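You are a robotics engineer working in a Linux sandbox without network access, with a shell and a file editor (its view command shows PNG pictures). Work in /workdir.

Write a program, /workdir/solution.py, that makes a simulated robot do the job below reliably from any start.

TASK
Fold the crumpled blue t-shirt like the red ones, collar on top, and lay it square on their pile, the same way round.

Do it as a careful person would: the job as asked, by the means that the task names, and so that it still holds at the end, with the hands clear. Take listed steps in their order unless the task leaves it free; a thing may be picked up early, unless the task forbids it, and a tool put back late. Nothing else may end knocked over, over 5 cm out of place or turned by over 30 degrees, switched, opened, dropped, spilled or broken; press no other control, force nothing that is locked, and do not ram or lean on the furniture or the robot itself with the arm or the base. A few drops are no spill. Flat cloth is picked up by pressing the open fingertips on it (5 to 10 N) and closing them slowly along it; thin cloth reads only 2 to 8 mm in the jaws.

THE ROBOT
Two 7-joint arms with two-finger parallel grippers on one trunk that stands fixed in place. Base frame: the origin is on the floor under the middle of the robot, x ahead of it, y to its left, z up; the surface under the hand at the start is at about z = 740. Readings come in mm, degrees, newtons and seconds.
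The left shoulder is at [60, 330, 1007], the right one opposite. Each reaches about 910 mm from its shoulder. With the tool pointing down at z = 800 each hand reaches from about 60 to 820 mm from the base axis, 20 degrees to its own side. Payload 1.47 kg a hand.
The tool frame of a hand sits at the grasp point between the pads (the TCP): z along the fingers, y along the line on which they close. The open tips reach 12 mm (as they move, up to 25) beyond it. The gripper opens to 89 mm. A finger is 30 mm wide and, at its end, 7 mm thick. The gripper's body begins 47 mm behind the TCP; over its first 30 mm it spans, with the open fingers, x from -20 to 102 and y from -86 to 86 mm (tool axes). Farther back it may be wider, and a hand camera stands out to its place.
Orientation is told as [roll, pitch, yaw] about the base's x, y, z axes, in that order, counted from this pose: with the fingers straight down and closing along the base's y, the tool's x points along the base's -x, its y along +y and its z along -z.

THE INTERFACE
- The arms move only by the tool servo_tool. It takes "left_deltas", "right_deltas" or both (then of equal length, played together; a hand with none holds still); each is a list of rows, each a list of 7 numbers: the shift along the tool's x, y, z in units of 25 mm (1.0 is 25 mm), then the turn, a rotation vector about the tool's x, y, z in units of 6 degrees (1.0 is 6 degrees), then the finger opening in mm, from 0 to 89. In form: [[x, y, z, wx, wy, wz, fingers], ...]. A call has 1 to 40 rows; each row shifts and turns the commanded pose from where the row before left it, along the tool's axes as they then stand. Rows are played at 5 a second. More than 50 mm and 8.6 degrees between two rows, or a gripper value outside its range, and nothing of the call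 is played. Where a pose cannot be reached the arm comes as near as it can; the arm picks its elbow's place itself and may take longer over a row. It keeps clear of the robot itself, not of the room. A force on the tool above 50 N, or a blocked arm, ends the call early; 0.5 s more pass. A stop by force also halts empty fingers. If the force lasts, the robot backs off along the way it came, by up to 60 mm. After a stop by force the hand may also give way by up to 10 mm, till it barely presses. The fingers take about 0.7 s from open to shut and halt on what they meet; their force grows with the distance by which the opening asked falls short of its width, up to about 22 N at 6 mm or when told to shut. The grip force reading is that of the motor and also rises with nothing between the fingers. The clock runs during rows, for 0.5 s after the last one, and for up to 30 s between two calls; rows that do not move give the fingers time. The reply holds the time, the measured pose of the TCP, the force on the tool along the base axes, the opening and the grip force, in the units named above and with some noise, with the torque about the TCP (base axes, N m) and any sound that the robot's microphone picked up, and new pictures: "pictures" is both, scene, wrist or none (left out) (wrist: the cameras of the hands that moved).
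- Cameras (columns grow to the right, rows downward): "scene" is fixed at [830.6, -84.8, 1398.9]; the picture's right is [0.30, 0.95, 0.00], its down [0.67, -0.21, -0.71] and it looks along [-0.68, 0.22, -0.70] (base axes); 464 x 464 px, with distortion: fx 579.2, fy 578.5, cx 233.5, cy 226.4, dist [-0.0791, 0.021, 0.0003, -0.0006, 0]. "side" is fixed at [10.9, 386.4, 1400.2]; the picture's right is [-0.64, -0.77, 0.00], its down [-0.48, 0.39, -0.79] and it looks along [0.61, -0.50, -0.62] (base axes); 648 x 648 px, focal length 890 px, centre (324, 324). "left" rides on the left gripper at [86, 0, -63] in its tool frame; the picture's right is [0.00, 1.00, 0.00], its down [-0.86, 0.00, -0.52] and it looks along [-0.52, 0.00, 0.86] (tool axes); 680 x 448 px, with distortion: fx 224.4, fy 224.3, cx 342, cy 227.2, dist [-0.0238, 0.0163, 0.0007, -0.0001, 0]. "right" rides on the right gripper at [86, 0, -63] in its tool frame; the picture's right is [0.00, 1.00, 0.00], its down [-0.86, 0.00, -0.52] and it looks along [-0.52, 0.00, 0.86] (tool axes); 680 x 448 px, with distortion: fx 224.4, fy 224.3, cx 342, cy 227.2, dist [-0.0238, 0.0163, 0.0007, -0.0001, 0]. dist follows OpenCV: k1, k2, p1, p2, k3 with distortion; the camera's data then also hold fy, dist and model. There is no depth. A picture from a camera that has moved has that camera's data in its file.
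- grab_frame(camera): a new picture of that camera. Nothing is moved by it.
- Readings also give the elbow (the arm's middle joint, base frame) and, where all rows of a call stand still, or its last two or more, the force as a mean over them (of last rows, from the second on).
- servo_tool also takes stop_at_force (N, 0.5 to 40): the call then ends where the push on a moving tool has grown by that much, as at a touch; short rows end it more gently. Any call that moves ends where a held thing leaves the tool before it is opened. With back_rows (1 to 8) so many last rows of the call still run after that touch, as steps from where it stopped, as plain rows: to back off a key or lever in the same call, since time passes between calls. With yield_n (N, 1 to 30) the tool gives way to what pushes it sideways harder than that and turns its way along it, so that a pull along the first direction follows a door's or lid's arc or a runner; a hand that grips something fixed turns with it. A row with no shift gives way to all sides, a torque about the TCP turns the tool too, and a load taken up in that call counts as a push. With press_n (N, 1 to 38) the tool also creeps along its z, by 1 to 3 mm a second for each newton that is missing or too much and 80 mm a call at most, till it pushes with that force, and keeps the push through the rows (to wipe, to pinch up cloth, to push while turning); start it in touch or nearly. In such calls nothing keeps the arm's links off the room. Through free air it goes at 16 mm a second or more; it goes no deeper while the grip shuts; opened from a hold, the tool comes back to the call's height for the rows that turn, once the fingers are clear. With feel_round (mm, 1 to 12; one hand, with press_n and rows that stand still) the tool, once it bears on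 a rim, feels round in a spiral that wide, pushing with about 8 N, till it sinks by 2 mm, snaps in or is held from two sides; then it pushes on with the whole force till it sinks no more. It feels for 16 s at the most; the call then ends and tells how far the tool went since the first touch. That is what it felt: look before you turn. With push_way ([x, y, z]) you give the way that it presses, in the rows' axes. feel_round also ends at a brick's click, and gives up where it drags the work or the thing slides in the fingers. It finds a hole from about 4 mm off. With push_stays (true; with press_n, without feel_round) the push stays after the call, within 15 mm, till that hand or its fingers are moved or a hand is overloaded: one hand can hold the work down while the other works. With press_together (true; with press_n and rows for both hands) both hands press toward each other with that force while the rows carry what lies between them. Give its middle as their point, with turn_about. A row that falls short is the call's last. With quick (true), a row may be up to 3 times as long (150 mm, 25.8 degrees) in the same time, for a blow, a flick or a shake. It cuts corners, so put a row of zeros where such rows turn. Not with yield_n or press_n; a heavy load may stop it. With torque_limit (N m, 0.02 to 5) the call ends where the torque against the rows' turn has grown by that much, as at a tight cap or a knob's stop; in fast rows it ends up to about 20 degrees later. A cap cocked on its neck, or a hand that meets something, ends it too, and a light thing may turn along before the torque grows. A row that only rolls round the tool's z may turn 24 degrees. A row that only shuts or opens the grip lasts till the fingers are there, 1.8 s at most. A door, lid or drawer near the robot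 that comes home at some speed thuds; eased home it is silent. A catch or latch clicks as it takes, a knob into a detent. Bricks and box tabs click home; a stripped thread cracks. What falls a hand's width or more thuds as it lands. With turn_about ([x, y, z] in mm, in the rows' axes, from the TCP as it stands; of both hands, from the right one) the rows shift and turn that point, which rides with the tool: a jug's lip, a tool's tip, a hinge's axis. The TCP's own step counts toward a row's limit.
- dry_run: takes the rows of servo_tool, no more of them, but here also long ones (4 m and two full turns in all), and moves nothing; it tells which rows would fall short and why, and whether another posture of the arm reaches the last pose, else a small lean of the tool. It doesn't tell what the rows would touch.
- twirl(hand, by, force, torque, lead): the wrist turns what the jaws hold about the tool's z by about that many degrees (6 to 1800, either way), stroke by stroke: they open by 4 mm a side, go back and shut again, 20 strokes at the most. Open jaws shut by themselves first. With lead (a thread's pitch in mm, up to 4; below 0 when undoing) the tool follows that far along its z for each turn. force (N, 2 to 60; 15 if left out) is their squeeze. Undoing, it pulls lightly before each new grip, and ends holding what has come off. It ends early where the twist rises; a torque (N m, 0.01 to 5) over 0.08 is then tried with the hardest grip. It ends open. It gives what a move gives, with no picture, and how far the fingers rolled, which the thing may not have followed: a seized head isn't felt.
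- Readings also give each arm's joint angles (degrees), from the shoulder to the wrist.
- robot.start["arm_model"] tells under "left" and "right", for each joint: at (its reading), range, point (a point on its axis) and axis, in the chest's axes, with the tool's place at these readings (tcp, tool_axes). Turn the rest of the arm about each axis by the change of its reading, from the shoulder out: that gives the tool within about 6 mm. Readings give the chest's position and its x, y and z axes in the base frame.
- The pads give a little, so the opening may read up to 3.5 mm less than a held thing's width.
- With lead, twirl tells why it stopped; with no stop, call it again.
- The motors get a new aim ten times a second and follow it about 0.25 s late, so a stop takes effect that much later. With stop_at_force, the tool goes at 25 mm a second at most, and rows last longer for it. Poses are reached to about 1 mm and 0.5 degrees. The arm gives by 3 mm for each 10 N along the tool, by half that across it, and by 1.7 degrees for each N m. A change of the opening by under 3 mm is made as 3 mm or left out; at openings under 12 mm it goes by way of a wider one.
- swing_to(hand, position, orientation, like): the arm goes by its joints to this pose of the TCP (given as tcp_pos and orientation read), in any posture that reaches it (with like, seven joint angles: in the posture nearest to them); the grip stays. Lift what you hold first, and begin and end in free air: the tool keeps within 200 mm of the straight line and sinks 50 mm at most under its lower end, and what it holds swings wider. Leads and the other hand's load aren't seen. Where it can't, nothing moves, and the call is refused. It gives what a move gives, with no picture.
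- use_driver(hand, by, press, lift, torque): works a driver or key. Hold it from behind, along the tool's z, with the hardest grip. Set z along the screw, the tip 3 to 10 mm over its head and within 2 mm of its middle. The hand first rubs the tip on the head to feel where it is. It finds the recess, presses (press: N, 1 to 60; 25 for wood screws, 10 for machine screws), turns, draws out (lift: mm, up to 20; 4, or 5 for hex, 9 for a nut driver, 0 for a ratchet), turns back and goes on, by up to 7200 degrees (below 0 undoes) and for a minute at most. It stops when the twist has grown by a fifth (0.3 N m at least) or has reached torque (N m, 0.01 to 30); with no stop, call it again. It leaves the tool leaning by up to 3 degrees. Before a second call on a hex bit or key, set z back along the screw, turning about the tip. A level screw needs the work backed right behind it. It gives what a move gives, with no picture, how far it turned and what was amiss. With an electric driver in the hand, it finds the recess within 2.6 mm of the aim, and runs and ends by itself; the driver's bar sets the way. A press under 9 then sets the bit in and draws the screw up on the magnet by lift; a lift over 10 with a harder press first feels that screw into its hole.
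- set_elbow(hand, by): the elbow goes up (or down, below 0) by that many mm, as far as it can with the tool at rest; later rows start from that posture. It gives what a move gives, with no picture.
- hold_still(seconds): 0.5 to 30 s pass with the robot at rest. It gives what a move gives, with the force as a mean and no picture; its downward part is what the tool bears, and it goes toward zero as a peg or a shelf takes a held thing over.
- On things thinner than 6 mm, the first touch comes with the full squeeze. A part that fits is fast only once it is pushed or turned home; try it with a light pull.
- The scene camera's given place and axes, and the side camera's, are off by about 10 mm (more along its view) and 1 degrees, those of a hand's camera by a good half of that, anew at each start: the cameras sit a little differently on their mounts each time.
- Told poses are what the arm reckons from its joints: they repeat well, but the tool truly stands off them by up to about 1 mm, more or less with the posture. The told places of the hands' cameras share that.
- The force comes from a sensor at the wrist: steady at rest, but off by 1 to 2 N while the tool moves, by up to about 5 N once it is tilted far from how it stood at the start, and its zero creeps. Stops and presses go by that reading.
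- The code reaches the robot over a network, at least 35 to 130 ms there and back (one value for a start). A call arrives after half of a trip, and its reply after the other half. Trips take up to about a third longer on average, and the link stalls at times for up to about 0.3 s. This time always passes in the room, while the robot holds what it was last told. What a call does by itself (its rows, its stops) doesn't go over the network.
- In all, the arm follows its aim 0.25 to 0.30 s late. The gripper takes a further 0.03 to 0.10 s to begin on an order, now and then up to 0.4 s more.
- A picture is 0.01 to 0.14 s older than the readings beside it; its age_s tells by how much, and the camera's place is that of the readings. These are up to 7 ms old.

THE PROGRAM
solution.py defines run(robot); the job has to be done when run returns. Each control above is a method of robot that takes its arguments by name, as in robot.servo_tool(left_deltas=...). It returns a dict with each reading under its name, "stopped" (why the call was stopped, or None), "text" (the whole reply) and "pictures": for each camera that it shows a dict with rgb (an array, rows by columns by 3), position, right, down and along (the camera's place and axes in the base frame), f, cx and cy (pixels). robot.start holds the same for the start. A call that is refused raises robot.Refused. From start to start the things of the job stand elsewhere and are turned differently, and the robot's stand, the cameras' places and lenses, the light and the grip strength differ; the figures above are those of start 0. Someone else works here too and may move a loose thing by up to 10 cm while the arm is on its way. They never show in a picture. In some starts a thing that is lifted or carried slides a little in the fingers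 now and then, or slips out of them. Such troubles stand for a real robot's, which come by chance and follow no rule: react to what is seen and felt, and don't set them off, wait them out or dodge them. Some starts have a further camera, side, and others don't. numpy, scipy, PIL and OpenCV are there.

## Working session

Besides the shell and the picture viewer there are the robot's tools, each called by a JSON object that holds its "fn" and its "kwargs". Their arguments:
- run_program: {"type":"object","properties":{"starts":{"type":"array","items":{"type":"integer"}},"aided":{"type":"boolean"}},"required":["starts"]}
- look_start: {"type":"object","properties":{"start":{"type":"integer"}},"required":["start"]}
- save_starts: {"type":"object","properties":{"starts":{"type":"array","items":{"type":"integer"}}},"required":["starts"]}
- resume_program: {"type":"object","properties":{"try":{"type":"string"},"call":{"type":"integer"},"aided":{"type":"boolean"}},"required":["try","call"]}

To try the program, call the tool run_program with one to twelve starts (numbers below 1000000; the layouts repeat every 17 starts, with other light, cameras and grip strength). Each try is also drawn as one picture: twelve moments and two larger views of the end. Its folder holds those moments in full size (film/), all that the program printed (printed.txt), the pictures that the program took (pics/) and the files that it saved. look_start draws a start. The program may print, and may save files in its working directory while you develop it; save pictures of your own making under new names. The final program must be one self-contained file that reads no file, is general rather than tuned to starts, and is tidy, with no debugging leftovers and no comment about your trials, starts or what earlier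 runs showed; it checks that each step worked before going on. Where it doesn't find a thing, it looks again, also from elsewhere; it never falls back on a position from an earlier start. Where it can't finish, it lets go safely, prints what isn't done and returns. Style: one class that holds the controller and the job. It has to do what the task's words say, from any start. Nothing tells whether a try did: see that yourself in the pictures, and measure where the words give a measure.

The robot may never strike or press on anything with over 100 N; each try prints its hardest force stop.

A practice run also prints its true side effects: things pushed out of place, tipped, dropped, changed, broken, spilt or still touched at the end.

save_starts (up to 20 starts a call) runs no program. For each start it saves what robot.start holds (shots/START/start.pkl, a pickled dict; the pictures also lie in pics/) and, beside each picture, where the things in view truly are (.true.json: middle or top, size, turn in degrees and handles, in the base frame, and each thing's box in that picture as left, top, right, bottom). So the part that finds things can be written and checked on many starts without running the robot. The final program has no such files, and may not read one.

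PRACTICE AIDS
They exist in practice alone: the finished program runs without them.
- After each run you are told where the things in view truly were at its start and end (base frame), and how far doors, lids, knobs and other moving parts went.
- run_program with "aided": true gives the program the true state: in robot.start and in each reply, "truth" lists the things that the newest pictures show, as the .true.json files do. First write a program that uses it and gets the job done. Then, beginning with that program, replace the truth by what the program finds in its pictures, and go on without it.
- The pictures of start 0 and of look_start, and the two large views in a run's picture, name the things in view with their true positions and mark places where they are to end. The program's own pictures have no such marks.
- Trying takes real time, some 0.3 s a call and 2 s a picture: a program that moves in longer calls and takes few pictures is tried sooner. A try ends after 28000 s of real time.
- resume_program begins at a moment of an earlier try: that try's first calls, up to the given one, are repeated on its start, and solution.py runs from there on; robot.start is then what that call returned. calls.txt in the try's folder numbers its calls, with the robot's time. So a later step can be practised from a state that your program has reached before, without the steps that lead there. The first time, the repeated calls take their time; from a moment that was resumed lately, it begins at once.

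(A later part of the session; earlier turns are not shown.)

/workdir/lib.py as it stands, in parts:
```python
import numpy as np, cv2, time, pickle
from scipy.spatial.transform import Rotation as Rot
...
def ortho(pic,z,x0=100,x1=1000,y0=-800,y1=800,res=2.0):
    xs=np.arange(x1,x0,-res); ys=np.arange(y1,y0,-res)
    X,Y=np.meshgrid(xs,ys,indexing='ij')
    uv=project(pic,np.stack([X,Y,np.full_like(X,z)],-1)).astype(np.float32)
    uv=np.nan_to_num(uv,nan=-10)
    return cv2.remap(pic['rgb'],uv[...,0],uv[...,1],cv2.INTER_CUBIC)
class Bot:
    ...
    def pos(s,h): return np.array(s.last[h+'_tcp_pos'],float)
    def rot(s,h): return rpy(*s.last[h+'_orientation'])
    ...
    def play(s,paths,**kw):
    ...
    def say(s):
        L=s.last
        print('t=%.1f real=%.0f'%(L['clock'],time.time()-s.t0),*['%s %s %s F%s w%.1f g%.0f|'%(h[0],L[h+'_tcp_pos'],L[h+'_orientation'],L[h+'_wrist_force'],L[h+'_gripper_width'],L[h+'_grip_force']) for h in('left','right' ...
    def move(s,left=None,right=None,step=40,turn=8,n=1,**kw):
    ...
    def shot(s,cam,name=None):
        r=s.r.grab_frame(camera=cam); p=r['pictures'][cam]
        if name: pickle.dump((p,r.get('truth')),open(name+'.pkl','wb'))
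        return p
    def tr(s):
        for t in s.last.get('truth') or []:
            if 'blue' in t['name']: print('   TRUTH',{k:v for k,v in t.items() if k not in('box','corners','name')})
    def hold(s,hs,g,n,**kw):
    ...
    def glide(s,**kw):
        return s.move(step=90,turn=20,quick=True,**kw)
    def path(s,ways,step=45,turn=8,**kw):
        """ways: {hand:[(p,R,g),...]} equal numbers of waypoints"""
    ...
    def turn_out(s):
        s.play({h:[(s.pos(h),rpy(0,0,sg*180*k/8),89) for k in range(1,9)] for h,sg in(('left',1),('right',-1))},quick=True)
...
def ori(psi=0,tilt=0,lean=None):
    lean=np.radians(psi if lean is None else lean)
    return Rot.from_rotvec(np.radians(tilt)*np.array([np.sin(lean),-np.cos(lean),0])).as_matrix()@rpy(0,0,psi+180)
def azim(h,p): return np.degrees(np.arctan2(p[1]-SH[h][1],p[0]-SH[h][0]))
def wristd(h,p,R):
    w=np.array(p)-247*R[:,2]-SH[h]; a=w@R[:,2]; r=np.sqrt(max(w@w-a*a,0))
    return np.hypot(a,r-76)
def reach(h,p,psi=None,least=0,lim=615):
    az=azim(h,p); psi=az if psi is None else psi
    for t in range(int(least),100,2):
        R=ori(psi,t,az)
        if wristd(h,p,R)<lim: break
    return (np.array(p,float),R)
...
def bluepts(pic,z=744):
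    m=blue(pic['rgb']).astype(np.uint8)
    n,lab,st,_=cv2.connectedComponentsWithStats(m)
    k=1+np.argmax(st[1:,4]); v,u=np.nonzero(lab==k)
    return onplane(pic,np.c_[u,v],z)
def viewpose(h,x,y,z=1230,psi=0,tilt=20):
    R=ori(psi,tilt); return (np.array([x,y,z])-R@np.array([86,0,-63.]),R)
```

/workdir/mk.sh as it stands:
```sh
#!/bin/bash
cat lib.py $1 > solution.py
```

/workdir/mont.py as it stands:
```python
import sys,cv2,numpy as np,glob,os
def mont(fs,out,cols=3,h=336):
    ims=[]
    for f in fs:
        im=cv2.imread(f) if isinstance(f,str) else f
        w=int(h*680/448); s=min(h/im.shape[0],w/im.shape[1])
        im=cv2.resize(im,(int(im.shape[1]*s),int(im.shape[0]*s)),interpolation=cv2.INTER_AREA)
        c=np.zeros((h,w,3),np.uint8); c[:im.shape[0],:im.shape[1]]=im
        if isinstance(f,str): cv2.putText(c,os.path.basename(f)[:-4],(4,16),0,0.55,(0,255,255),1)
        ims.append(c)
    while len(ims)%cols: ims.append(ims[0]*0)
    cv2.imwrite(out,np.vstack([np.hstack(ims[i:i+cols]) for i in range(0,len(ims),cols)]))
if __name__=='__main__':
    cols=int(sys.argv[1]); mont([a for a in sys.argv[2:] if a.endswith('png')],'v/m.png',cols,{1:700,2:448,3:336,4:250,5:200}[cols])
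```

{"fn": "run_program", "kwargs": {"starts": [0,4,10], "aided": true}}

```text
start 0: the program ran to its end; ended at 59 s after 25 calls; force stops 0; side effects: none; picture: runs/004_start0/film.png
truly, at the start (base frame, mm): blue t-shirt middle [519.0, 114.0, 766.0], its own corners (two of the hem, then the upper outer ends) [[538.0, 111.0, 741.0], [496.0, 162.0, 741.0], [469.0, 195.0, 745.0], [595.0, 51.0, 741.0]], the middle of its top edge [503.0, 228.0, 741.0], 24% lying open; folded red t-shirt middle [425.0, -295.0, 771.0], turned -89.0 degrees; folded red t-shirt middle [435.0, -290.0, 750.0], turned -91.0 degrees
truly, at the end (base frame, mm): blue t-shirt middle [662.0, 170.0, 751.0], its own corners (two of the hem, then the upper outer ends) [[683.0, -117.0, 751.0], [532.0, 90.0, 742.0], [678.0, 379.0, 748.0], [554.0, 134.0, 747.0]], the middle of its top edge [702.0, 339.0, 752.0], 38% lying open; folded red t-shirt middle [425.0, -295.0, 771.0], turned -89.0 degrees; folded red t-shirt middle [435.0, -290.0, 750.0], turned -91.0 degrees
2, 90.3] F[0.2, -0.2, 1.4] w49.8 g0| r [481.3, -155.6, 881.1] [0.3, 0.2, -157.5] F[-0.1, 0.4, -0.1] w4.2 g22| 
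t=45.0 real=989 l [475.2, 226.7, 769.9] [-0.3, 0.1, 90.2] F[-0.1, -0.1, 6.5] w7.2 g18| r [481.3, -155.7, 881.1] [0.3, 0.2, -157.5] F[0.0, 0.5, 0.1] w4.2 g22| 
t=47.4 real=1035 l [480.4, 342.7, 1146.8] [0.0, 0.0, 90.0] F[0.2, -1.8, -0.5] w7.2 g17| r [480.5, -116.8, 1150.1] [0.1, 0.2, -90.1] F[0.2, 2.0, -0.6] w4.2 g22| 
   TRUTH {'centre': [483.0, 151.0, 1088.0], 'top_z': 1151.0, 'own_corners': [[476.0, -147.0, 1142.0], [497.0, 80.0, 941.0], [485.0, 353.0, 1094.0], [497.0, 129.0, 956.0]], 'lies_open': 0.17, 'neck': [486.0, 325.0, 1119.0]}
t=48.5 real=1052 l [480.3, 351.5, 1147.8] [0.1, 0.0, 89.9] F[0.3, -4.1, -0.5] w7.2 g17| r [479.9, -125.6, 1149.9] [0.2, 0.4, -90.1] F[0.0, 3.9, -0.3] w4.2 g22| 
   TRUTH {'centre': [484.0, 152.0, 1094.0], 'top_z': 1151.0, 'own_corners': [[476.0, -156.0, 1142.0], [499.0, 80.0, 953.0], [485.0, 362.0, 1095.0], [502.0, 125.0, 971.0]], 'lies_open': 0.16, 'neck': [487.0, 333.0, 1119.0]}
t=49.8 real=1068 l [480.8, 356.4, 1147.2] [0.1, 0.3, 89.5] F[0.1, -4.1, 0.1] w7.2 g17| r [478.6, -129.6, 1150.5] [0.2, 0.7, -89.8] F[0.2, 4.5, 0.0] w4.2 g22| stopped in row 1 (left hand): the force on the tool changed by as much as was asked; the commanded pose now lies on the row's line, as far along as the tool got
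   TRUTH {'centre': [483.0, 154.0, 1097.0], 'top_z': 1151.0, 'own_corners': [[475.0, -160.0, 1142.0], [497.0, 78.0, 958.0], [486.0, 366.0, 1095.0], [501.0, 124.0, 977.0]], 'lies_open': 0.15, 'neck': [487.0, 338.0, 1119.0]}
t=54.2 real=1123 l [679.1, 355.9, 790.2] [0.2, -0.4, 90.2] F[0.3, -4.2, 0.3] w7.2 g16| r [679.8, -128.0, 790.1] [-0.3, -0.2, -90.1] F[0.2, 4.3, 0.4] w4.2 g21| 
   TRUTH {'centre': [660.0, 154.0, 758.0], 'top_z': 791.0, 'own_corners': [[675.0, -158.0, 782.0], [532.0, 78.0, 742.0], [673.0, 370.0, 749.0], [555.0, 125.0, 749.0]], 'lies_open': 0.33, 'neck': [685.0, 337.0, 762.0]}
t=55.9 real=1133 l [679.2, 355.2, 789.6] [0.2, -0.3, 90.3] F[-0.1, 0.2, 0.2] w50.2 g0| r [679.9, -128.5, 790.0] [-0.3, -0.1, -90.1] F[0.0, 0.3, -0.2] w50.5 g0| 
t=58.5 real=1142 l [460.5, 215.5, 1139.5] [-0.2, 20.0, 179.8] F[-0.2, -0.3, 0.1] w50.2 g0| r [450.5, -348.7, 1099.1] [0.6, 0.0, 179.8] F[0.0, 0.2, 0.1] w50.5 g0| 
   TRUTH {'centre': [662.0, 170.0, 751.0], 'top_z': 778.0, 'own_corners': [[683.0, -117.0, 751.0], [532.0, 90.0, 742.0], [678.0, 379.0, 748.0], [554.0, 134.0, 747.0]], 'lies_open': 0.38, 'neck': [702.0, 339.0, 752.0]}

start 4: the program ran to its end; ended at 63 s after 24 calls; force stops 0; side effects: none; picture: runs/004_start4/film.png
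truly, at the start (base frame, mm): blue t-shirt middle [516.0, 24.0, 766.0], its own corners (two of the hem, then the upper outer ends) [[535.0, 20.0, 741.0], [494.0, 73.0, 741.0], [467.0, 105.0, 745.0], [591.0, -40.0, 741.0]], the middle of its top edge [501.0, 138.0, 741.0], 24% lying open; folded red t-shirt middle [425.0, -395.0, 771.0], turned -89.0 degrees; folded red t-shirt middle [435.0, -390.0, 750.0], turned -91.0 degrees
truly, at the end (base frame, mm): blue t-shirt middle [654.0, 61.0, 747.0], its own corners (two of the hem, then the upper outer ends) [[741.0, -213.0, 748.0], [523.0, -45.0, 742.0], [620.0, 266.0, 743.0], [512.0, -6.0, 748.0]], the middle of its top edge [628.0, 222.0, 742.0], 51% lying open; folded red t-shirt middle [425.0, -395.0, 771.0], turned -89.0 degrees; folded red t-shirt middle [435.0, -390.0, 750.0], turned -91.0 degrees
-243.0, 868.0], [494.0, -143.0, 742.0], [524.0, 55.0, 741.0], [513.0, -100.0, 741.0]], 'lies_open': 0.31, 'neck': [570.0, 79.0, 742.0]}
tip [473.83997463 122.94502929 744.        ]
t=44.2 real=767 l [472.7, 105.0, 799.4] [0.2, 0.1, 89.9] F[0.0, 0.3, 0.1] w49.6 g0| r [480.3, -246.9, 880.8] [0.3, 0.1, -168.8] F[0.0, -0.1, -0.2] w4.5 g6| 
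t=45.8 real=777 l [474.6, 104.5, 768.2] [0.0, 0.2, 90.1] F[-0.2, 0.1, 1.4] w49.6 g1| r [480.2, -246.6, 880.8] [0.3, 0.1, -168.8] F[-0.1, -0.1, -0.3] w4.5 g6| 
t=50.9 real=860 l [476.0, 103.3, 769.3] [-0.1, 0.3, 90.0] F[0.8, 0.4, 5.3] w4.8 g28| r [480.3, -246.6, 880.8] [0.3, 0.1, -168.8] F[-0.1, 0.0, -0.3] w4.5 g6| 
t=53.5 real=938 l [478.3, 252.1, 1147.2] [0.1, -0.1, 89.9] F[-0.1, -2.8, -0.1] w4.8 g28| r [480.3, -205.7, 1149.6] [0.1, 0.3, -89.6] F[-0.4, 2.4, -1.0] w4.5 g6| 
   TRUTH {'centre': [480.0, 44.0, 1081.0], 'top_z': 1163.0, 'own_corners': [[468.0, -241.0, 1137.0], [464.0, -53.0, 950.0], [472.0, 243.0, 1060.0], [485.0, -13.0, 934.0]], 'lies_open': 0.15, 'neck': [494.0, 210.0, 1055.0]}
t=54.9 real=950 l [478.5, 257.5, 1147.9] [0.1, 0.1, 89.5] F[0.0, -3.4, -0.2] w4.8 g28| r [479.3, -211.2, 1151.0] [0.0, 0.5, -89.0] F[0.4, 3.6, -0.5] w4.5 g5| stopped in row 1 (right hand): the force on the tool changed by as much as was asked; the commanded pose now lies on the row's line, as far along as the tool got
   TRUTH {'centre': [479.0, 44.0, 1087.0], 'top_z': 1164.0, 'own_corners': [[468.0, -246.0, 1139.0], [462.0, -51.0, 958.0], [473.0, 247.0, 1060.0], [484.0, -15.0, 944.0]], 'lies_open': 0.15, 'neck': [492.0, 211.0, 1059.0]}
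t=59.4 real=984 l [679.0, 257.4, 788.4] [0.1, -0.2, 90.3] F[0.4, -3.4, 0.2] w4.8 g28| r [680.3, -208.9, 789.6] [-0.3, -0.2, -90.5] F[0.4, 3.3, 0.0] w4.5 g6| 
   TRUTH {'centre': [645.0, 46.0, 757.0], 'top_z': 803.0, 'own_corners': [[668.0, -243.0, 778.0], [519.0, -53.0, 742.0], [627.0, 262.0, 745.0], [513.0, -12.0, 749.0]], 'lies_open': 0.4, 'neck': [634.0, 213.0, 742.0]}
t=60.6 real=991 l [679.4, 259.8, 788.8] [0.1, -0.5, 90.8] F[0.0, 0.0, 0.0] w50.1 g0| r [680.6, -212.6, 788.4] [-0.2, -0.2, -91.0] F[-0.1, -0.3, -0.1] w50.4 g0| 
t=63.2 real=1022 l [461.4, 125.3, 1141.5] [0.2, 20.2, 180.0] F[0.0, 0.2, 0.3] w49.6 g0| r [449.1, -349.7, 1099.9] [0.0, 0.1, -180.0] F[-0.1, -0.2, -0.5] w50.4 g0| 
   TRUTH {'centre': [654.0, 61.0, 747.0], 'top_z': 777.0, 'own_corners': [[741.0, -213.0, 748.0], [523.0, -45.0, 742.0], [620.0, 266.0, 743.0], [512.0, -6.0, 748.0]], 'lies_open': 0.51, 'neck': [628.0, 222.0, 742.0]}

start 10: the program ran to its end; ended at 56 s after 25 calls; force stops 0; side effects: none; picture: runs/004_start10/film.png
truly, at the start (base frame, mm): blue t-shirt middle [544.0, 131.0, 766.0], its own corners (two of the hem, then the upper outer ends) [[563.0, 127.0, 741.0], [521.0, 180.0, 741.0], [495.0, 212.0, 745.0], [620.0, 67.0, 741.0]], the middle of its top edge [528.0, 245.0, 741.0], 24% lying open; folded red t-shirt middle [425.0, -295.0, 771.0], turned -89.0 degrees; folded red t-shirt middle [435.0, -290.0, 750.0], turned -91.0 degrees
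truly, at the end (base frame, mm): blue t-shirt middle [657.0, 131.0, 750.0], its own corners (two of the hem, then the upper outer ends) [[723.0, -145.0, 745.0], [547.0, 44.0, 742.0], [681.0, 269.0, 756.0], [528.0, 85.0, 742.0]], the middle of its top edge [661.0, 303.0, 742.0], 44% lying open; folded red t-shirt middle [425.0, -295.0, 771.0], turned -89.0 degrees; folded red t-shirt middle [435.0, -290.0, 750.0], turned -91.0 degrees
] F[-0.5, -0.1, 0.4] w50.4 g0| r [478.0, -138.9, 880.2] [0.0, 0.0, -155.4] F[-0.1, 0.4, -0.4] w3.6 g27| 
t=43.2 real=809 l [477.0, 237.5, 768.1] [0.2, 0.2, 90.0] F[-0.8, -0.2, 5.8] w5.7 g21| r [477.9, -139.1, 880.3] [0.0, 0.0, -155.4] F[0.1, 0.4, -0.6] w3.6 g28| 
t=45.6 real=898 l [478.2, 360.1, 1146.5] [0.3, 0.0, 89.9] F[-0.2, -1.4, -0.5] w5.1 g20| r [482.0, -98.7, 1149.2] [-0.2, 0.2, -90.2] F[0.2, 2.1, -1.0] w3.6 g28| 
   TRUTH {'centre': [482.0, 156.0, 1088.0], 'top_z': 1165.0, 'own_corners': [[478.0, -128.0, 1144.0], [492.0, 66.0, 963.0], [480.0, 300.0, 1110.0], [500.0, 107.0, 934.0]], 'lies_open': 0.16, 'neck': [486.0, 327.0, 1063.0]}
t=46.7 real=923 l [478.5, 369.0, 1147.2] [0.0, -0.1, 89.8] F[0.1, -3.4, -0.7] w5.1 g21| r [481.4, -107.8, 1150.0] [0.0, 0.3, -90.2] F[-0.1, 3.9, -0.6] w3.6 g28| 
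   TRUTH {'centre': [482.0, 157.0, 1095.0], 'top_z': 1166.0, 'own_corners': [[478.0, -137.0, 1145.0], [491.0, 66.0, 975.0], [480.0, 307.0, 1113.0], [497.0, 105.0, 949.0]], 'lies_open': 0.15, 'neck': [486.0, 329.0, 1068.0]}
t=47.9 real=938 l [478.9, 373.4, 1147.1] [-0.1, 0.2, 89.4] F[0.0, -3.9, -0.5] w5.1 g20| r [480.7, -112.6, 1149.6] [0.0, 0.3, -90.2] F[-0.2, 4.6, -0.5] w3.6 g28| stopped in row 1 (right hand): the force on the tool changed by as much as was asked; the commanded pose now lies on the row's line, as far along as the tool got
   TRUTH {'centre': [482.0, 157.0, 1097.0], 'top_z': 1164.0, 'own_corners': [[477.0, -142.0, 1145.0], [494.0, 64.0, 981.0], [479.0, 310.0, 1112.0], [500.0, 105.0, 956.0]], 'lies_open': 0.16, 'neck': [487.0, 330.0, 1073.0]}
t=52.3 real=969 l [679.7, 372.4, 790.6] [0.0, -0.2, 90.3] F[0.2, -3.0, 0.0] w5.1 g20| r [678.5, -107.1, 790.3] [-0.2, -0.2, -90.0] F[-0.5, 3.8, 0.0] w3.6 g28| 
   TRUTH {'centre': [655.0, 159.0, 760.0], 'top_z': 805.0, 'own_corners': [[675.0, -137.0, 786.0], [557.0, 62.0, 742.0], [676.0, 310.0, 756.0], [535.0, 101.0, 744.0]], 'lies_open': 0.36, 'neck': [650.0, 332.0, 742.0]}
t=53.5 real=977 l [679.2, 374.8, 790.3] [-0.1, -0.3, 90.4] F[-0.3, 0.0, 0.0] w50.1 g0| r [679.2, -110.2, 789.7] [-0.3, -0.3, -90.0] F[-0.2, 0.2, -0.2] w50.1 g0| 
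t=56.2 real=985 l [462.5, 230.7, 1140.6] [-0.2, 19.9, 179.8] F[-0.5, 1.0, 0.7] w50.1 g0| r [451.6, -349.0, 1098.2] [0.0, -0.1, -179.9] F[0.0, 0.2, -0.2] w50.1 g0| 
   TRUTH {'centre': [657.0, 131.0, 750.0], 'top_z': 778.0, 'own_corners': [[723.0, -145.0, 745.0], [547.0, 44.0, 742.0], [681.0, 269.0, 756.0], [528.0, 85.0, 742.0]], 'lies_open': 0.44, 'neck': [661.0, 303.0, 742.0]}
```

```bash
cd /workdir; for d in $(ls -d runs/* | tail -3); do ls -l --time-style=full-iso $d/solution.py $d/film.png; tail -2 $d/printed.txt | cut -c1-100; done; d=$(ls -d runs/* | tail -3|head -1); cat $d/printed.txt | cut -c1-260
```

```text
-rw-r--r-- 1 agent agent 941379 1970-01-01 00:00:00.000000000 +0000 runs/004_start0/film.png
-rw-r--r-- 1 agent agent   8807 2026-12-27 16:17:50.760902220 +0000 runs/004_start0/solution.py
t=58.5 real=1142 l [460.5, 215.5, 1139.5] [-0.2, 20.0, 179.8] F[-0.2, -0.3, 0.1] w50.2 g0| r [450.5,
   TRUTH {'centre': [662.0, 170.0, 751.0], 'top_z': 778.0, 'own_corners': [[683.0, -117.0, 751.0], [
-rw-r--r-- 1 agent agent 812330 1970-01-01 00:00:00.000000000 +0000 runs/004_start10/film.png
-rw-r--r-- 1 agent agent   8807 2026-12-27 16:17:52.111181576 +0000 runs/004_start10/solution.py
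t=56.2 real=985 l [462.5, 230.7, 1140.6] [-0.2, 19.9, 179.8] F[-0.5, 1.0, 0.7] w50.1 g0| r [451.6, -
   TRUTH {'centre': [657.0, 131.0, 750.0], 'top_z': 778.0, 'own_corners': [[723.0, -145.0, 745.0], [
-rw-r--r-- 1 agent agent 994157 1970-01-01 00:00:00.000000000 +0000 runs/004_start4/film.png
-rw-r--r-- 1 agent agent   8807 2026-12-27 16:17:52.994494228 +0000 runs/004_start4/solution.py
t=63.2 real=1022 l [461.4, 125.3, 1141.5] [0.2, 20.2, 180.0] F[0.0, 0.2, 0.3] w49.6 g0| r [449.1, -3
   TRUTH {'centre': [654.0, 61.0, 747.0], 'top_z': 777.0, 'own_corners': [[741.0, -213.0, 748.0], [5
t=2.2 real=2 l [395.4, 241.3, 1041.1] [-0.1, -0.1, -179.7] F[0.4, 0.3, 0.1] w88.9 g0| r [378.8, -101.5, 1076.5] [-0.3, -0.2, 179.9] F[0.2, 0.4, 0.2] w88.9 g0| 
t=3.5 real=4 l [518.8, 112.5, 850.9] [-0.3, -0.3, 179.8] F[0.6, -0.1, 0.4] w60.4 g0| r [450.1, -300.9, 1102.0] [-0.1, 0.4, 180.0] F[-0.2, 0.3, 0.2] w88.9 g0| 
t=7.3 real=33 l [519.2, 112.4, 781.3] [-0.1, 0.0, 179.8] F[0.3, 0.1, 2.9] w60.4 g0| r [449.4, -300.4, 1100.8] [0.2, 0.2, 180.0] F[-0.2, 0.0, -0.2] w88.9 g0| stopped in row 7 (left hand): the force on the tool changed by as much as was asked; the commanded pose
t=10.5 real=95 l [521.1, 113.7, 783.2] [-0.2, 0.5, 179.9] F[0.1, 1.5, 6.9] w13.3 g21| r [449.3, -300.3, 1100.8] [0.2, 0.2, -180.0] F[0.1, 0.3, -0.2] w88.9 g0| 
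t=13.8 real=133 l [480.7, -54.2, 1278.3] [0.5, 25.7, 137.4] F[-0.3, 0.3, -0.1] w12.2 g18| r [449.4, -300.3, 1100.8] [0.2, 0.2, -180.0] F[0.2, 0.2, 0.2] w88.9 g0| 
   TRUTH {'centre': [499.0, -80.0, 1206.0], 'top_z': 1296.0, 'own_corners': [[473.0, -147.0, 1046.0], [521.0, -60.0, 1133.0], [493.0, -45.0, 1156.0], [527.0, -139.0, 1189.0]], 'lies_open': 0.12, 'neck': [543.0, -36.0, 1147.0]}
t=17.5 real=183 l [481.6, 343.1, 848.0] [0.3, 0.2, -178.6] F[0.4, -0.3, -0.4] w11.8 g18| r [449.5, -300.3, 1100.7] [0.2, 0.2, 180.0] F[-0.1, 0.5, 0.0] w88.9 g0| 
   TRUTH {'centre': [489.0, 308.0, 783.0], 'top_z': 855.0, 'own_corners': [[511.0, 122.0, 746.0], [457.0, 265.0, 742.0], [437.0, 310.0, 744.0], [546.0, 285.0, 741.0]], 'lies_open': 0.24, 'neck': [466.0, 325.0, 748.0]}
t=18.7 real=259 l [481.3, 342.8, 848.5] [0.3, 0.2, -178.2] F[0.4, -0.5, -0.1] w11.8 g18| r [420.1, -56.5, 1041.2] [0.0, 19.7, 179.8] F[-0.2, 0.8, 0.0] w88.9 g0| 
   TRUTH {'centre': [489.0, 308.0, 783.0], 'top_z': 856.0, 'own_corners': [[511.0, 122.0, 746.0], [457.0, 265.0, 742.0], [437.0, 310.0, 744.0], [546.0, 285.0, 741.0]], 'lies_open': 0.24, 'neck': [466.0, 325.0, 748.0]}
tip [510.36979269 131.19177694 744.        ]
t=20.5 real=386 l [481.2, 343.1, 848.4] [0.3, 0.2, -178.2] F[0.1, 0.1, -0.4] w11.8 g18| r [513.0, 150.5, 803.3] [0.4, -0.1, -89.7] F[0.9, 0.3, 1.4] w49.8 g0| 
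t=21.3 real=412 l [481.3, 343.1, 848.2] [0.3, 0.2, -178.2] F[0.5, 0.2, -0.3] w11.8 g18| r [509.2, 149.0, 765.7] [0.2, -0.1, -89.8] F[-0.3, 1.3, 8.5] w50.2 g1| 
t=28.0 real=788 l [481.1, 343.0, 848.3] [0.3, 0.2, -178.2] F[0.4, 0.3, -0.1] w11.8 g18| r [508.8, 150.1, 767.8] [0.1, 0.1, -89.6] F[-0.9, 1.0, 6.1] w6.5 g3| 
t=29.2 real=801 l [481.0, 343.1, 848.5] [0.4, 0.2, -178.3] F[0.3, 0.2, -0.1] w60.4 g0| r [508.8, 150.1, 767.8] [0.1, 0.1, -89.6] F[-1.1, 0.9, 6.0] w6.5 g3| 
t=32.9 real=861 l [421.3, 442.8, 1041.8] [-0.4, 19.8, -180.0] F[0.2, -0.3, 0.1] w88.9 g0| r [478.1, 243.9, 1374.2] [0.3, 65.9, -126.1] F[-0.1, 0.7, -1.2] w4.2 g22| 
   TRUTH {'centre': [495.0, 277.0, 1153.0], 'top_z': 1395.0, 'own_corners': [[471.0, 241.0, 1343.0], [528.0, 210.0, 1138.0], [498.0, 251.0, 925.0], [485.0, 223.0, 1111.0]], 'lies_open': 0.11, 'neck': [521.0, 321.0, 1009.0]}
t=36.8 real=934 l [421.5, 442.9, 1041.7] [-0.3, 19.8, -179.9] F[0.4, 0.0, -0.2] w88.9 g0| r [481.6, -155.8, 881.1] [0.3, 0.2, -157.5] F[-0.1, 0.3, 0.1] w4.2 g22| 
   TRUTH {'centre': [489.0, 54.0, 768.0], 'top_z': 883.0, 'own_corners': [[452.0, -165.0, 874.0], [526.0, 16.0, 754.0], [521.0, 234.0, 741.0], [499.0, 54.0, 742.0]], 'lies_open': 0.33, 'neck': [504.0, 211.0, 765.0]}
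t=38.8 real=950 l [420.5, 244.3, 1041.7] [0.2, 20.1, 180.0] F[0.0, 0.2, 0.1] w88.9 g0| r [481.4, -155.6, 881.1] [0.3, 0.2, -157.5] F[0.1, 0.4, -0.1] w4.2 g22| 
   TRUTH {'centre': [489.0, 54.0, 768.0], 'top_z': 883.0, 'own_corners': [[451.0, -165.0, 874.0], [525.0, 16.0, 754.0], [521.0, 234.0, 741.0], [499.0, 54.0, 742.0]], 'lies_open': 0.33, 'neck': [504.0, 211.0, 765.0]}
tip [474.03212822 245.17738284 744.        ]
t=41.2 real=966 l [474.0, 227.4, 800.3] [0.0, -0.2, 90.3] F[0.0, -0.3, -0.2] w49.8 g0| r [481.4, -155.6, 881.1] [0.3, 0.2, -157.5] F[0.1, 0.6, 0.1] w4.2 g22| 
t=42.2 real=971 l [473.9, 227.1, 768.4] [0.0, -0.2, 90.3] F[0.2, -0.2, 1.4] w49.8 g0| r [481.3, -155.6, 881.1] [0.3, 0.2, -157.5] F[-0.1, 0.4, -0.1] w4.2 g22| 
t=45.0 real=989 l [475.2, 226.7, 769.9] [-0.3, 0.1, 90.2] F[-0.1, -0.1, 6.5] w7.2 g18| r [481.3, -155.7, 881.1] [0.3, 0.2, -157.5] F[0.0, 0.5, 0.1] w4.2 g22| 
t=47.4 real=1035 l [480.4, 342.7, 1146.8] [0.0, 0.0, 90.0] F[0.2, -1.8, -0.5] w7.2 g17| r [480.5, -116.8, 1150.1] [0.1, 0.2, -90.1] F[0.2, 2.0, -0.6] w4.2 g22| 
   TRUTH {'centre': [483.0, 151.0, 1088.0], 'top_z': 1151.0, 'own_corners': [[476.0, -147.0, 1142.0], [497.0, 80.0, 941.0], [485.0, 353.0, 1094.0], [497.0, 129.0, 956.0]], 'lies_open': 0.17, 'neck': [486.0, 325.0, 1119.0]}
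t=48.5 real=1052 l [480.3, 351.5, 1147.8] [0.1, 0.0, 89.9] F[0.3, -4.1, -0.5] w7.2 g17| r [479.9, -125.6, 1149.9] [0.2, 0.4, -90.1] F[0.0, 3.9, -0.3] w4.2 g22| 
   TRUTH {'centre': [484.0, 152.0, 1094.0], 'top_z': 1151.0, 'own_corners': [[476.0, -156.0, 1142.0], [499.0, 80.0, 953.0], [485.0, 362.0, 1095.0], [502.0, 125.0, 971.0]], 'lies_open': 0.16, 'neck': [487.0, 333.0, 1119.0]}
t=49.8 real=1068 l [480.8, 356.4, 1147.2] [0.1, 0.3, 89.5] F[0.1, -4.1, 0.1] w7.2 g17| r [478.6, -129.6, 1150.5] [0.2, 0.7, -89.8] F[0.2, 4.5, 0.0] w4.2 g22| stopped in row 1 (left hand): the force on the tool changed by as much as was asked; the commanded pos
   TRUTH {'centre': [483.0, 154.0, 1097.0], 'top_z': 1151.0, 'own_corners': [[475.0, -160.0, 1142.0], [497.0, 78.0, 958.0], [486.0, 366.0, 1095.0], [501.0, 124.0, 977.0]], 'lies_open': 0.15, 'neck': [487.0, 338.0, 1119.0]}
t=54.2 real=1123 l [679.1, 355.9, 790.2] [0.2, -0.4, 90.2] F[0.3, -4.2, 0.3] w7.2 g16| r [679.8, -128.0, 790.1] [-0.3, -0.2, -90.1] F[0.2, 4.3, 0.4] w4.2 g21| 
   TRUTH {'centre': [660.0, 154.0, 758.0], 'top_z': 791.0, 'own_corners': [[675.0, -158.0, 782.0], [532.0, 78.0, 742.0], [673.0, 370.0, 749.0], [555.0, 125.0, 749.0]], 'lies_open': 0.33, 'neck': [685.0, 337.0, 762.0]}
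t=55.9 real=1133 l [679.2, 355.2, 789.6] [0.2, -0.3, 90.3] F[-0.1, 0.2, 0.2] w50.2 g0| r [679.9, -128.5, 790.0] [-0.3, -0.1, -90.1] F[0.0, 0.3, -0.2] w50.5 g0| 
t=58.5 real=1142 l [460.5, 215.5, 1139.5] [-0.2, 20.0, 179.8] F[-0.2, -0.3, 0.1] w50.2 g0| r [450.5, -348.7, 1099.1] [0.6, 0.0, 179.8] F[0.0, 0.2, 0.1] w50.5 g0| 
   TRUTH {'centre': [662.0, 170.0, 751.0], 'top_z': 778.0, 'own_corners': [[683.0, -117.0, 751.0], [532.0, 90.0, 742.0], [678.0, 379.0, 748.0], [554.0, 134.0, 747.0]], 'lies_open': 0.38, 'neck': [702.0, 339.0, 752.0]}
```

```bash
cd /workdir; ls runs/004_start0/pics/*.png | xargs -n1 basename | tr '\n' ' '; cat > orth.py <<'E'
import json,cv2,numpy as np,sys,os
from lib import *
def load(f):
    p=json.load(open(f[:-4]+'.json')); p={k:(np.array(v) if isinstance(v,list) else v) for k,v in p.items()}
    p['rgb']=cv2.imread(f)[:,:,::-1].copy(); return p
def view(f,z=744,half=380,res=1.6):
    p=load(f); P=bluepts(p,z); c=np.median(P,0); c=np.round(c/50)*50
    o=ortho(p,z,c[0]-half,c[0]+half,c[1]-half,c[1]+half,res)[:,:,::-1].copy()
    for d in range(-400,401,100):
        x=np.round(c[0]/100)*100+d; v=int((c[0]+half-x)/res); cv2.line(o,(0,v),(8,v),(0,0,255)); cv2.putText(o,'%d'%x,(9,v+4),0,0.35,(0,0,255))
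        y=np.round(c[1]/100)*100+d; u=int((c[1]+half-y)/res); cv2.line(o,(u,o.shape[0]),(u,o.shape[0]-8),(0,0,255)); cv2.putText(o,'%d'%y,(u-10,o.shape[0]-10),0,0.35,(0,0,255))
    cv2.putText(o,f.split('/')[-3]+' '+os.path.basename(f)[:-4],(40,14),0,0.45,(0,255,255))
    return o
if __name__=='__main__':
    cols=int(sys.argv[1]); fs=[a for a in sys.argv[2:] if a.endswith('png')]
    ims=[view(f,res={1:0.8,2:1.1,3:1.6,4:2.1}[cols]) for f in fs]
    while len(ims)%cols: ims.append(ims[0]*0)
    cv2.imwrite('v/m.png',np.vstack([np.hstack(ims[i:i+cols]) for i in range(0,len(ims),cols)]))
E
for s in 0 4 10; do ls runs/004_start$s/pics/*_left.png | tail -1; done; grep -h "^t=" runs/004_start4/printed.txt | cut -d' ' -f1,2 | tr '\n' ' '; echo;  grep -h "^t=" runs/004_start10/printed.txt | cut -d' ' -f1,2 | tr '\n' ' '
```

```text
000_left.png 000_right.png 000_scene.png 000_side.png 009_right.png 010_right.png 016_left.png 016_right.png 016_scene.png 018_left.png 020_left.png 024_left.png 024_right.png 024_scene.png 027_side.png 028_scene.png 032_left.png 032_right.png 032_scene.png runs/004_start0/pics/032_left.png
runs/004_start4/pics/031_left.png
runs/004_start10/pics/032_left.png
t=2.2 real=3 t=4.3 real=5 t=8.1 real=35 t=11.5 real=123 t=15.7 real=176 t=20.1 real=268 t=21.2 real=325 t=23.0 real=367 t=24.6 real=386 t=31.4 real=575 t=32.7 real=587 t=36.5 real=614 t=40.4 real=726 t=42.4 real=752 t=44.2 real=767 t=45.8 real=777 t=50.9 real=860 t=53.5 real=938 t=54.9 real=950 t=59.4 real=984 t=60.6 real=991 t=63.2 real=1022 
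t=2.2 real=2 t=3.6 real=4 t=7.5 real=32 t=10.8 real=97 t=14.0 real=134 t=17.9 real=181 t=19.3 real=262 t=21.7 real=414 t=23.3 real=561 t=25.9 real=595 t=27.1 real=606 t=31.7 real=712 t=35.6 real=759 t=37.6 real=772 t=40.0 real=788 t=40.8 real=793 t=43.2 real=809 t=45.6 real=898 t=46.7 real=923 t=47.9 real=938 t=52.3 real=969 t=53.5 real=977 t=56.2 real=985 
```

```bash
cd /workdir; L=""; for s in 0 4 10; do d=runs/004_start$s/pics; L="$L $(ls $d/*_right.png | sed -n 2p) $(ls $d/*_left.png | sed -n 3p) $(ls $d/*_left.png | tail -1)"; done; python3 orth.py 3 $L; cp v/m.png v/a.png; d=runs/004_start0/pics; python3 mont.py 3 $d/010_right.png $d/016_left.png $d/016_scene.png $d/020_left.png $d/024_left.png $d/024_right.png $d/024_scene.png $d/027_side.png $d/032_left.png
```

```text
(no output)
```

View /workdir/v/a.png

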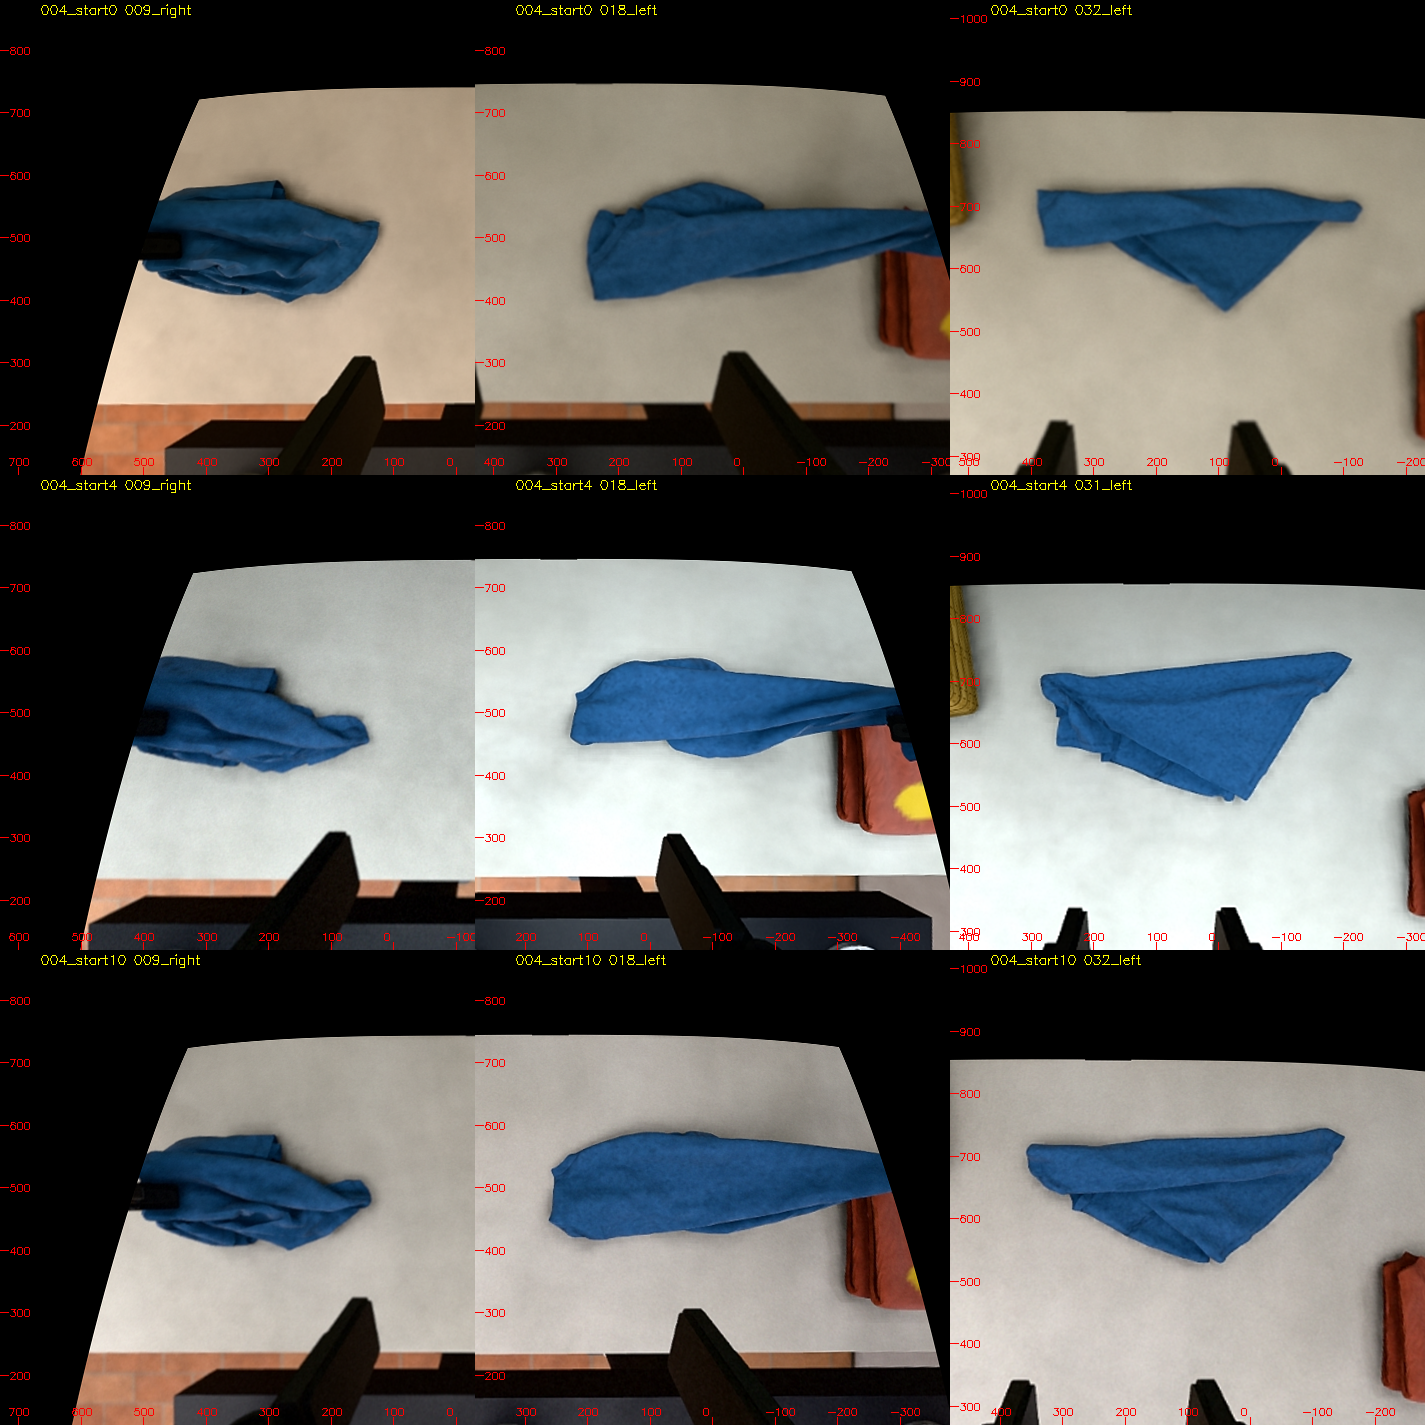

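View /workdir/v/m.png

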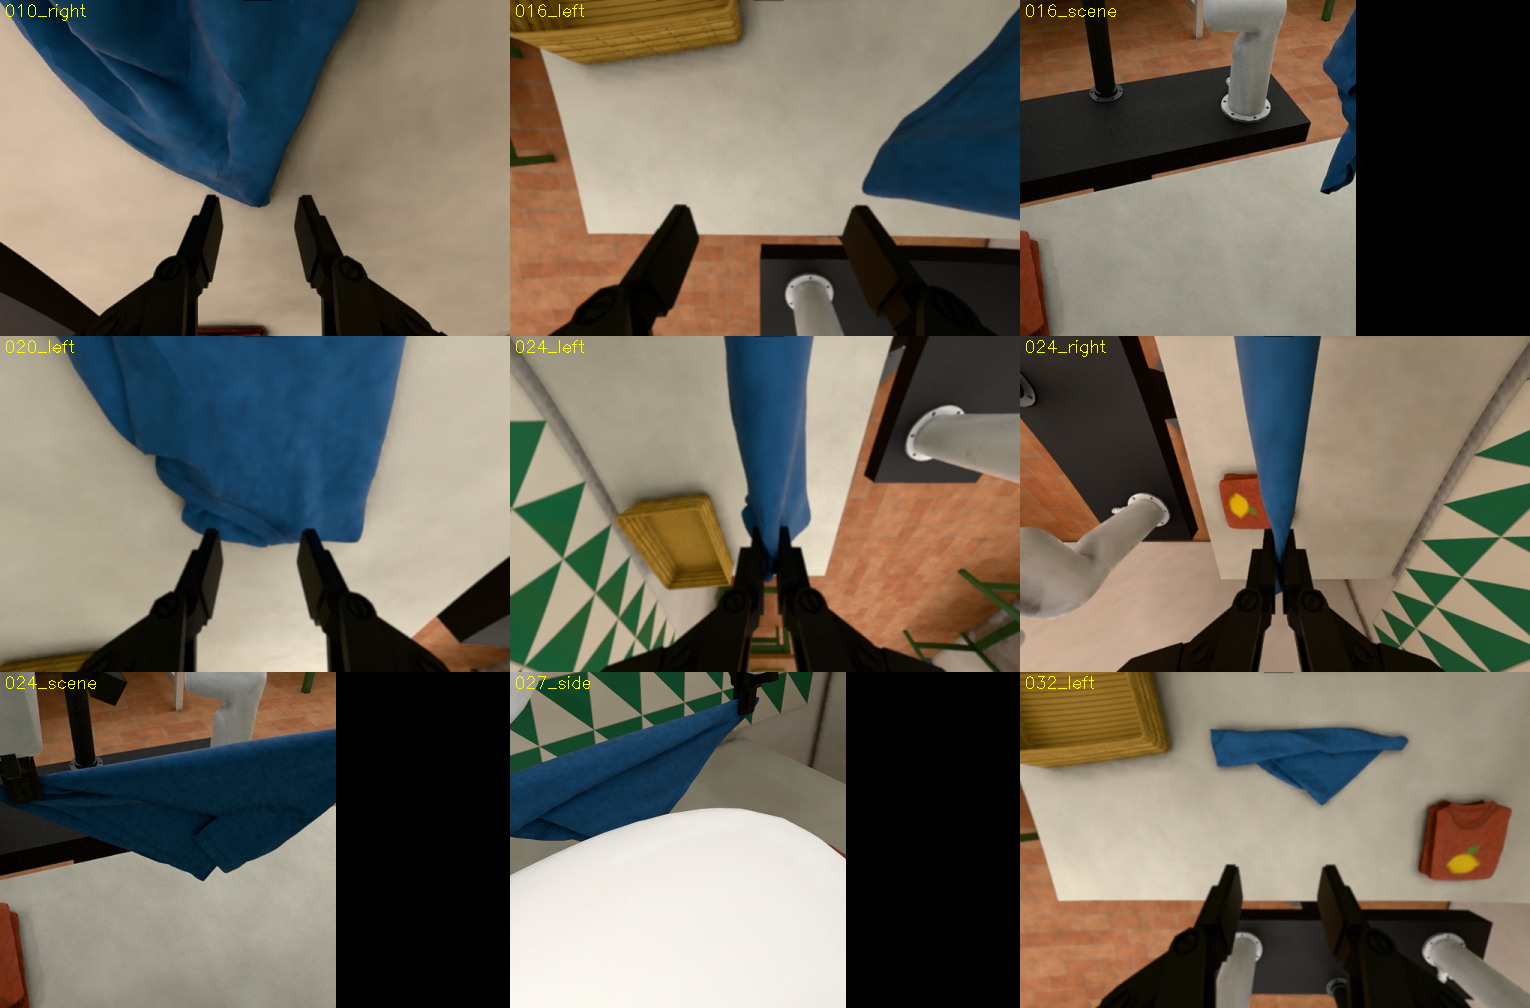

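```bash
cd /workdir; python3 - <<'E'
s=open('lib.py').read()
s=s.replace("import numpy as np, cv2, time, pickle","import numpy as np, cv2, time, pickle, os\ndef log(*a):\n    with open('log.txt','a') as f: print(*a,file=f)")
s=s.replace("print('t=%.1f real=%.0f'%(L['clock'],time.time()-s.t0),*['%s %s %s F%s w%.1f g%.0f|'%(h[0],L[h+'_tcp_pos'],L[h+'_orientation'],L[h+'_wrist_force'],L[h+'_gripper_width'],L[h+'_grip_force']) for h in('left','right')],L['stopped'] or '',flush=True)",
"s.n+=1; I=lambda v:','.join('%.0f'%a for a in v)\n        log('%d t=%.1f real=%.0f'%(s.n,L['clock'],time.time()-s.t0),*['%s %s o%s F%s w%.1f|'%(h[0],I(L[h+'_tcp_pos']),I(L[h+'_orientation']),I(L[h+'_wrist_force']),L[h+'_gripper_width']) for h in('left','right')],(L['stopped'] or '')[:70],*[l[:150] for l in L['text'].split(chr(10)) if 'short' in l or 'could not' in l])")
s=s.replace("print('   TRUTH',{k:v for k,v in t.items() if k not in('box','corners','name')})","log('   TRUTH',np.array(t['own_corners']+[t['neck']]).astype(int).tolist(),t['lies_open'],t['top_z'])")
s=s.replace("r=s.r.grab_frame(camera=cam); p=r['pictures'][cam]","r=s.r.grab_frame(camera=cam); p=r['pictures'][cam]; s.n+=1")
s+='''
def truth(r,name='blue'):
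    return [t for t in r['truth'] if name in t['name']][0]
def startno(): return int(os.getcwd().split('start')[-1].split('_')[0])
def wrap(a,m=360): return (a+m/2)%m-m/2
def grip_pose(h,p,close_dir,h_tip,lim=625):
    """TCP pose with the finger tips h_tip over z=740 at p; closing along close_dir (deg) if in reach"""
    az=azim(h,p); psi=az+wrap(close_dir-90-az,180)
    for t in range(0,60,2):
        ps=az+np.clip(psi-az,-35,35) if t else psi
        R=ori(ps,t); q=np.array([p[0],p[1],740+h_tip+15*np.sin(np.radians(t))])-24*R[:,2]
        if wristd(h,q,R)<lim: break
    return q,R
def keep(h,p,psi,least=0): return reach(h,p,psi,least)
'''
open('lib.py','w').write(s)
E
cat > e4.py <<'E'
HS=(('left',1),('right',-1))
def grab(b,pts,dirs,w=50,press=6,low=10):
    b.path({h:[(*grip_pose(h,pts[h],dirs[h],90),w)] for h in pts},step=90,turn=20,quick=True)
    b.path({h:[(*grip_pose(h,pts[h],dirs[h],low),w)] for h in pts},step=30,pictures='wrist')
    b.play({h:[(b.pos(h),b.rot(h),g) for g in(w,w/2,0)] for h in pts},press_n=press,pictures='wrist')
def hang(b,x,yc,z,w0,wmax):
    b.path({h:[(b.pos(h)+[0,0,100],None),reach(h,[x,yc+sg*w0/2,z],-60*sg)] for h,sg in HS}); b.tr()
    b.path({h:[(b.pos(h)+[0,sg*(wmax-w0)/2,0],None)] for h,sg in HS},step=20,stop_at_force=2.2,pictures='both'); b.tr()
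    return b.pos('left')[1]-b.pos('right')[1]
def let_go(b,yc,xv):
    b.move(left=(None,None,45),right=(None,None,45))
    b.path({h:[(b.pos(h)+[0,0,70],None),(*viewpose(h,xv,yc+sg*170,1200,0,22),89)] for h,sg in HS},step=90,turn=20,quick=True,pictures='wrist'); b.tr()
def run(robot):
    b=Bot(robot); T=truth(robot.start); k=startno()
    c=np.array(T['centre']); pile=np.array(truth(robot.start,'red')['centre'])
    xe=pile[0]-200; yc=np.clip(0,pile[1]+380,pile[1]+540)
    b.turn_out()
    b.glide(left=viewpose('left',c[0]+60,c[1]+40,1130),right=([420,min(-250,c[1]-300),1050],ori(0)),pictures='wrist')
    P=bluepts(b.last['pictures']['left'],746); oc=np.array(T['own_corners'])
    pts={};dirs={}
    for h,t in(('left',oc[2]*.6+np.array(T['neck'])*.4),('right',oc[3])):
        u=(t-c)[:2]; u/=np.linalg.norm(u); d=P[:,:2]@u; tip=P[d>d.max()-6].mean(0)[:2]
        pts[h]=tip-u*18; dirs[h]=np.degrees(np.arctan2(u[1],u[0]))+90; log(h,tip,u)
    grab(b,pts,dirs,low=14)
    xn=max(xe+30,290); xf=xn+400
    w=hang(b,xf-60,yc,1200,280,600)-10
    if k%2:
        b.path({h:[reach(h,[xf-60+dx,yc+sg*w/2,1200+dz],-60*sg) for dx,dz in((-90,40),(40,-20),(-90,40),(40,-20),(0,0))] for h,sg in HS},step=140,turn=24,quick=True); b.tr()
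    b.path({h:[reach(h,[xx,yc+sg*w/2,zz],-60*sg) for xx,zz in((xf,1170),(xf-60,1050),(xn+120,840),(xn,785))] for h,sg in HS}); b.tr()
    let_go(b,yc,xn+230)
    oc=np.array(truth(b.last)['own_corners'])[:,:2]
    A,B=(oc[0],oc[1]) if oc[0][1]>oc[1][1] else (oc[1],oc[0])
    if np.linalg.norm(A-B)<170: return
    e=(A-B)/np.linalg.norm(A-B); n=np.array([e[1],-e[0]]); n*=np.sign(n@((A+B)-(oc[2]+oc[3])))
    pts={};dirs={}
    for h,p,u in(('left',A,(e+n)/2**.5),('right',B,(n-e)/2**.5)):
        pts[h]=p-u*22; dirs[h]=np.degrees(np.arctan2(u[1],u[0]))+(90 if k<8 else 0)
    grab(b,pts,dirs,low=7)
    w=hang(b,xn+60,yc,1230,220,380)-10
    b.path({h:[reach(h,[xx,yc+sg*w/2,zz],-40*sg) for xx,zz in((xn,1170),(xn+60,1050),(xf-110,840),(xf+10,775))] for h,sg in HS}); b.tr()
    let_go(b,yc,xn+230)
E
./mk.sh e4.py
```

```text
(no output)
```

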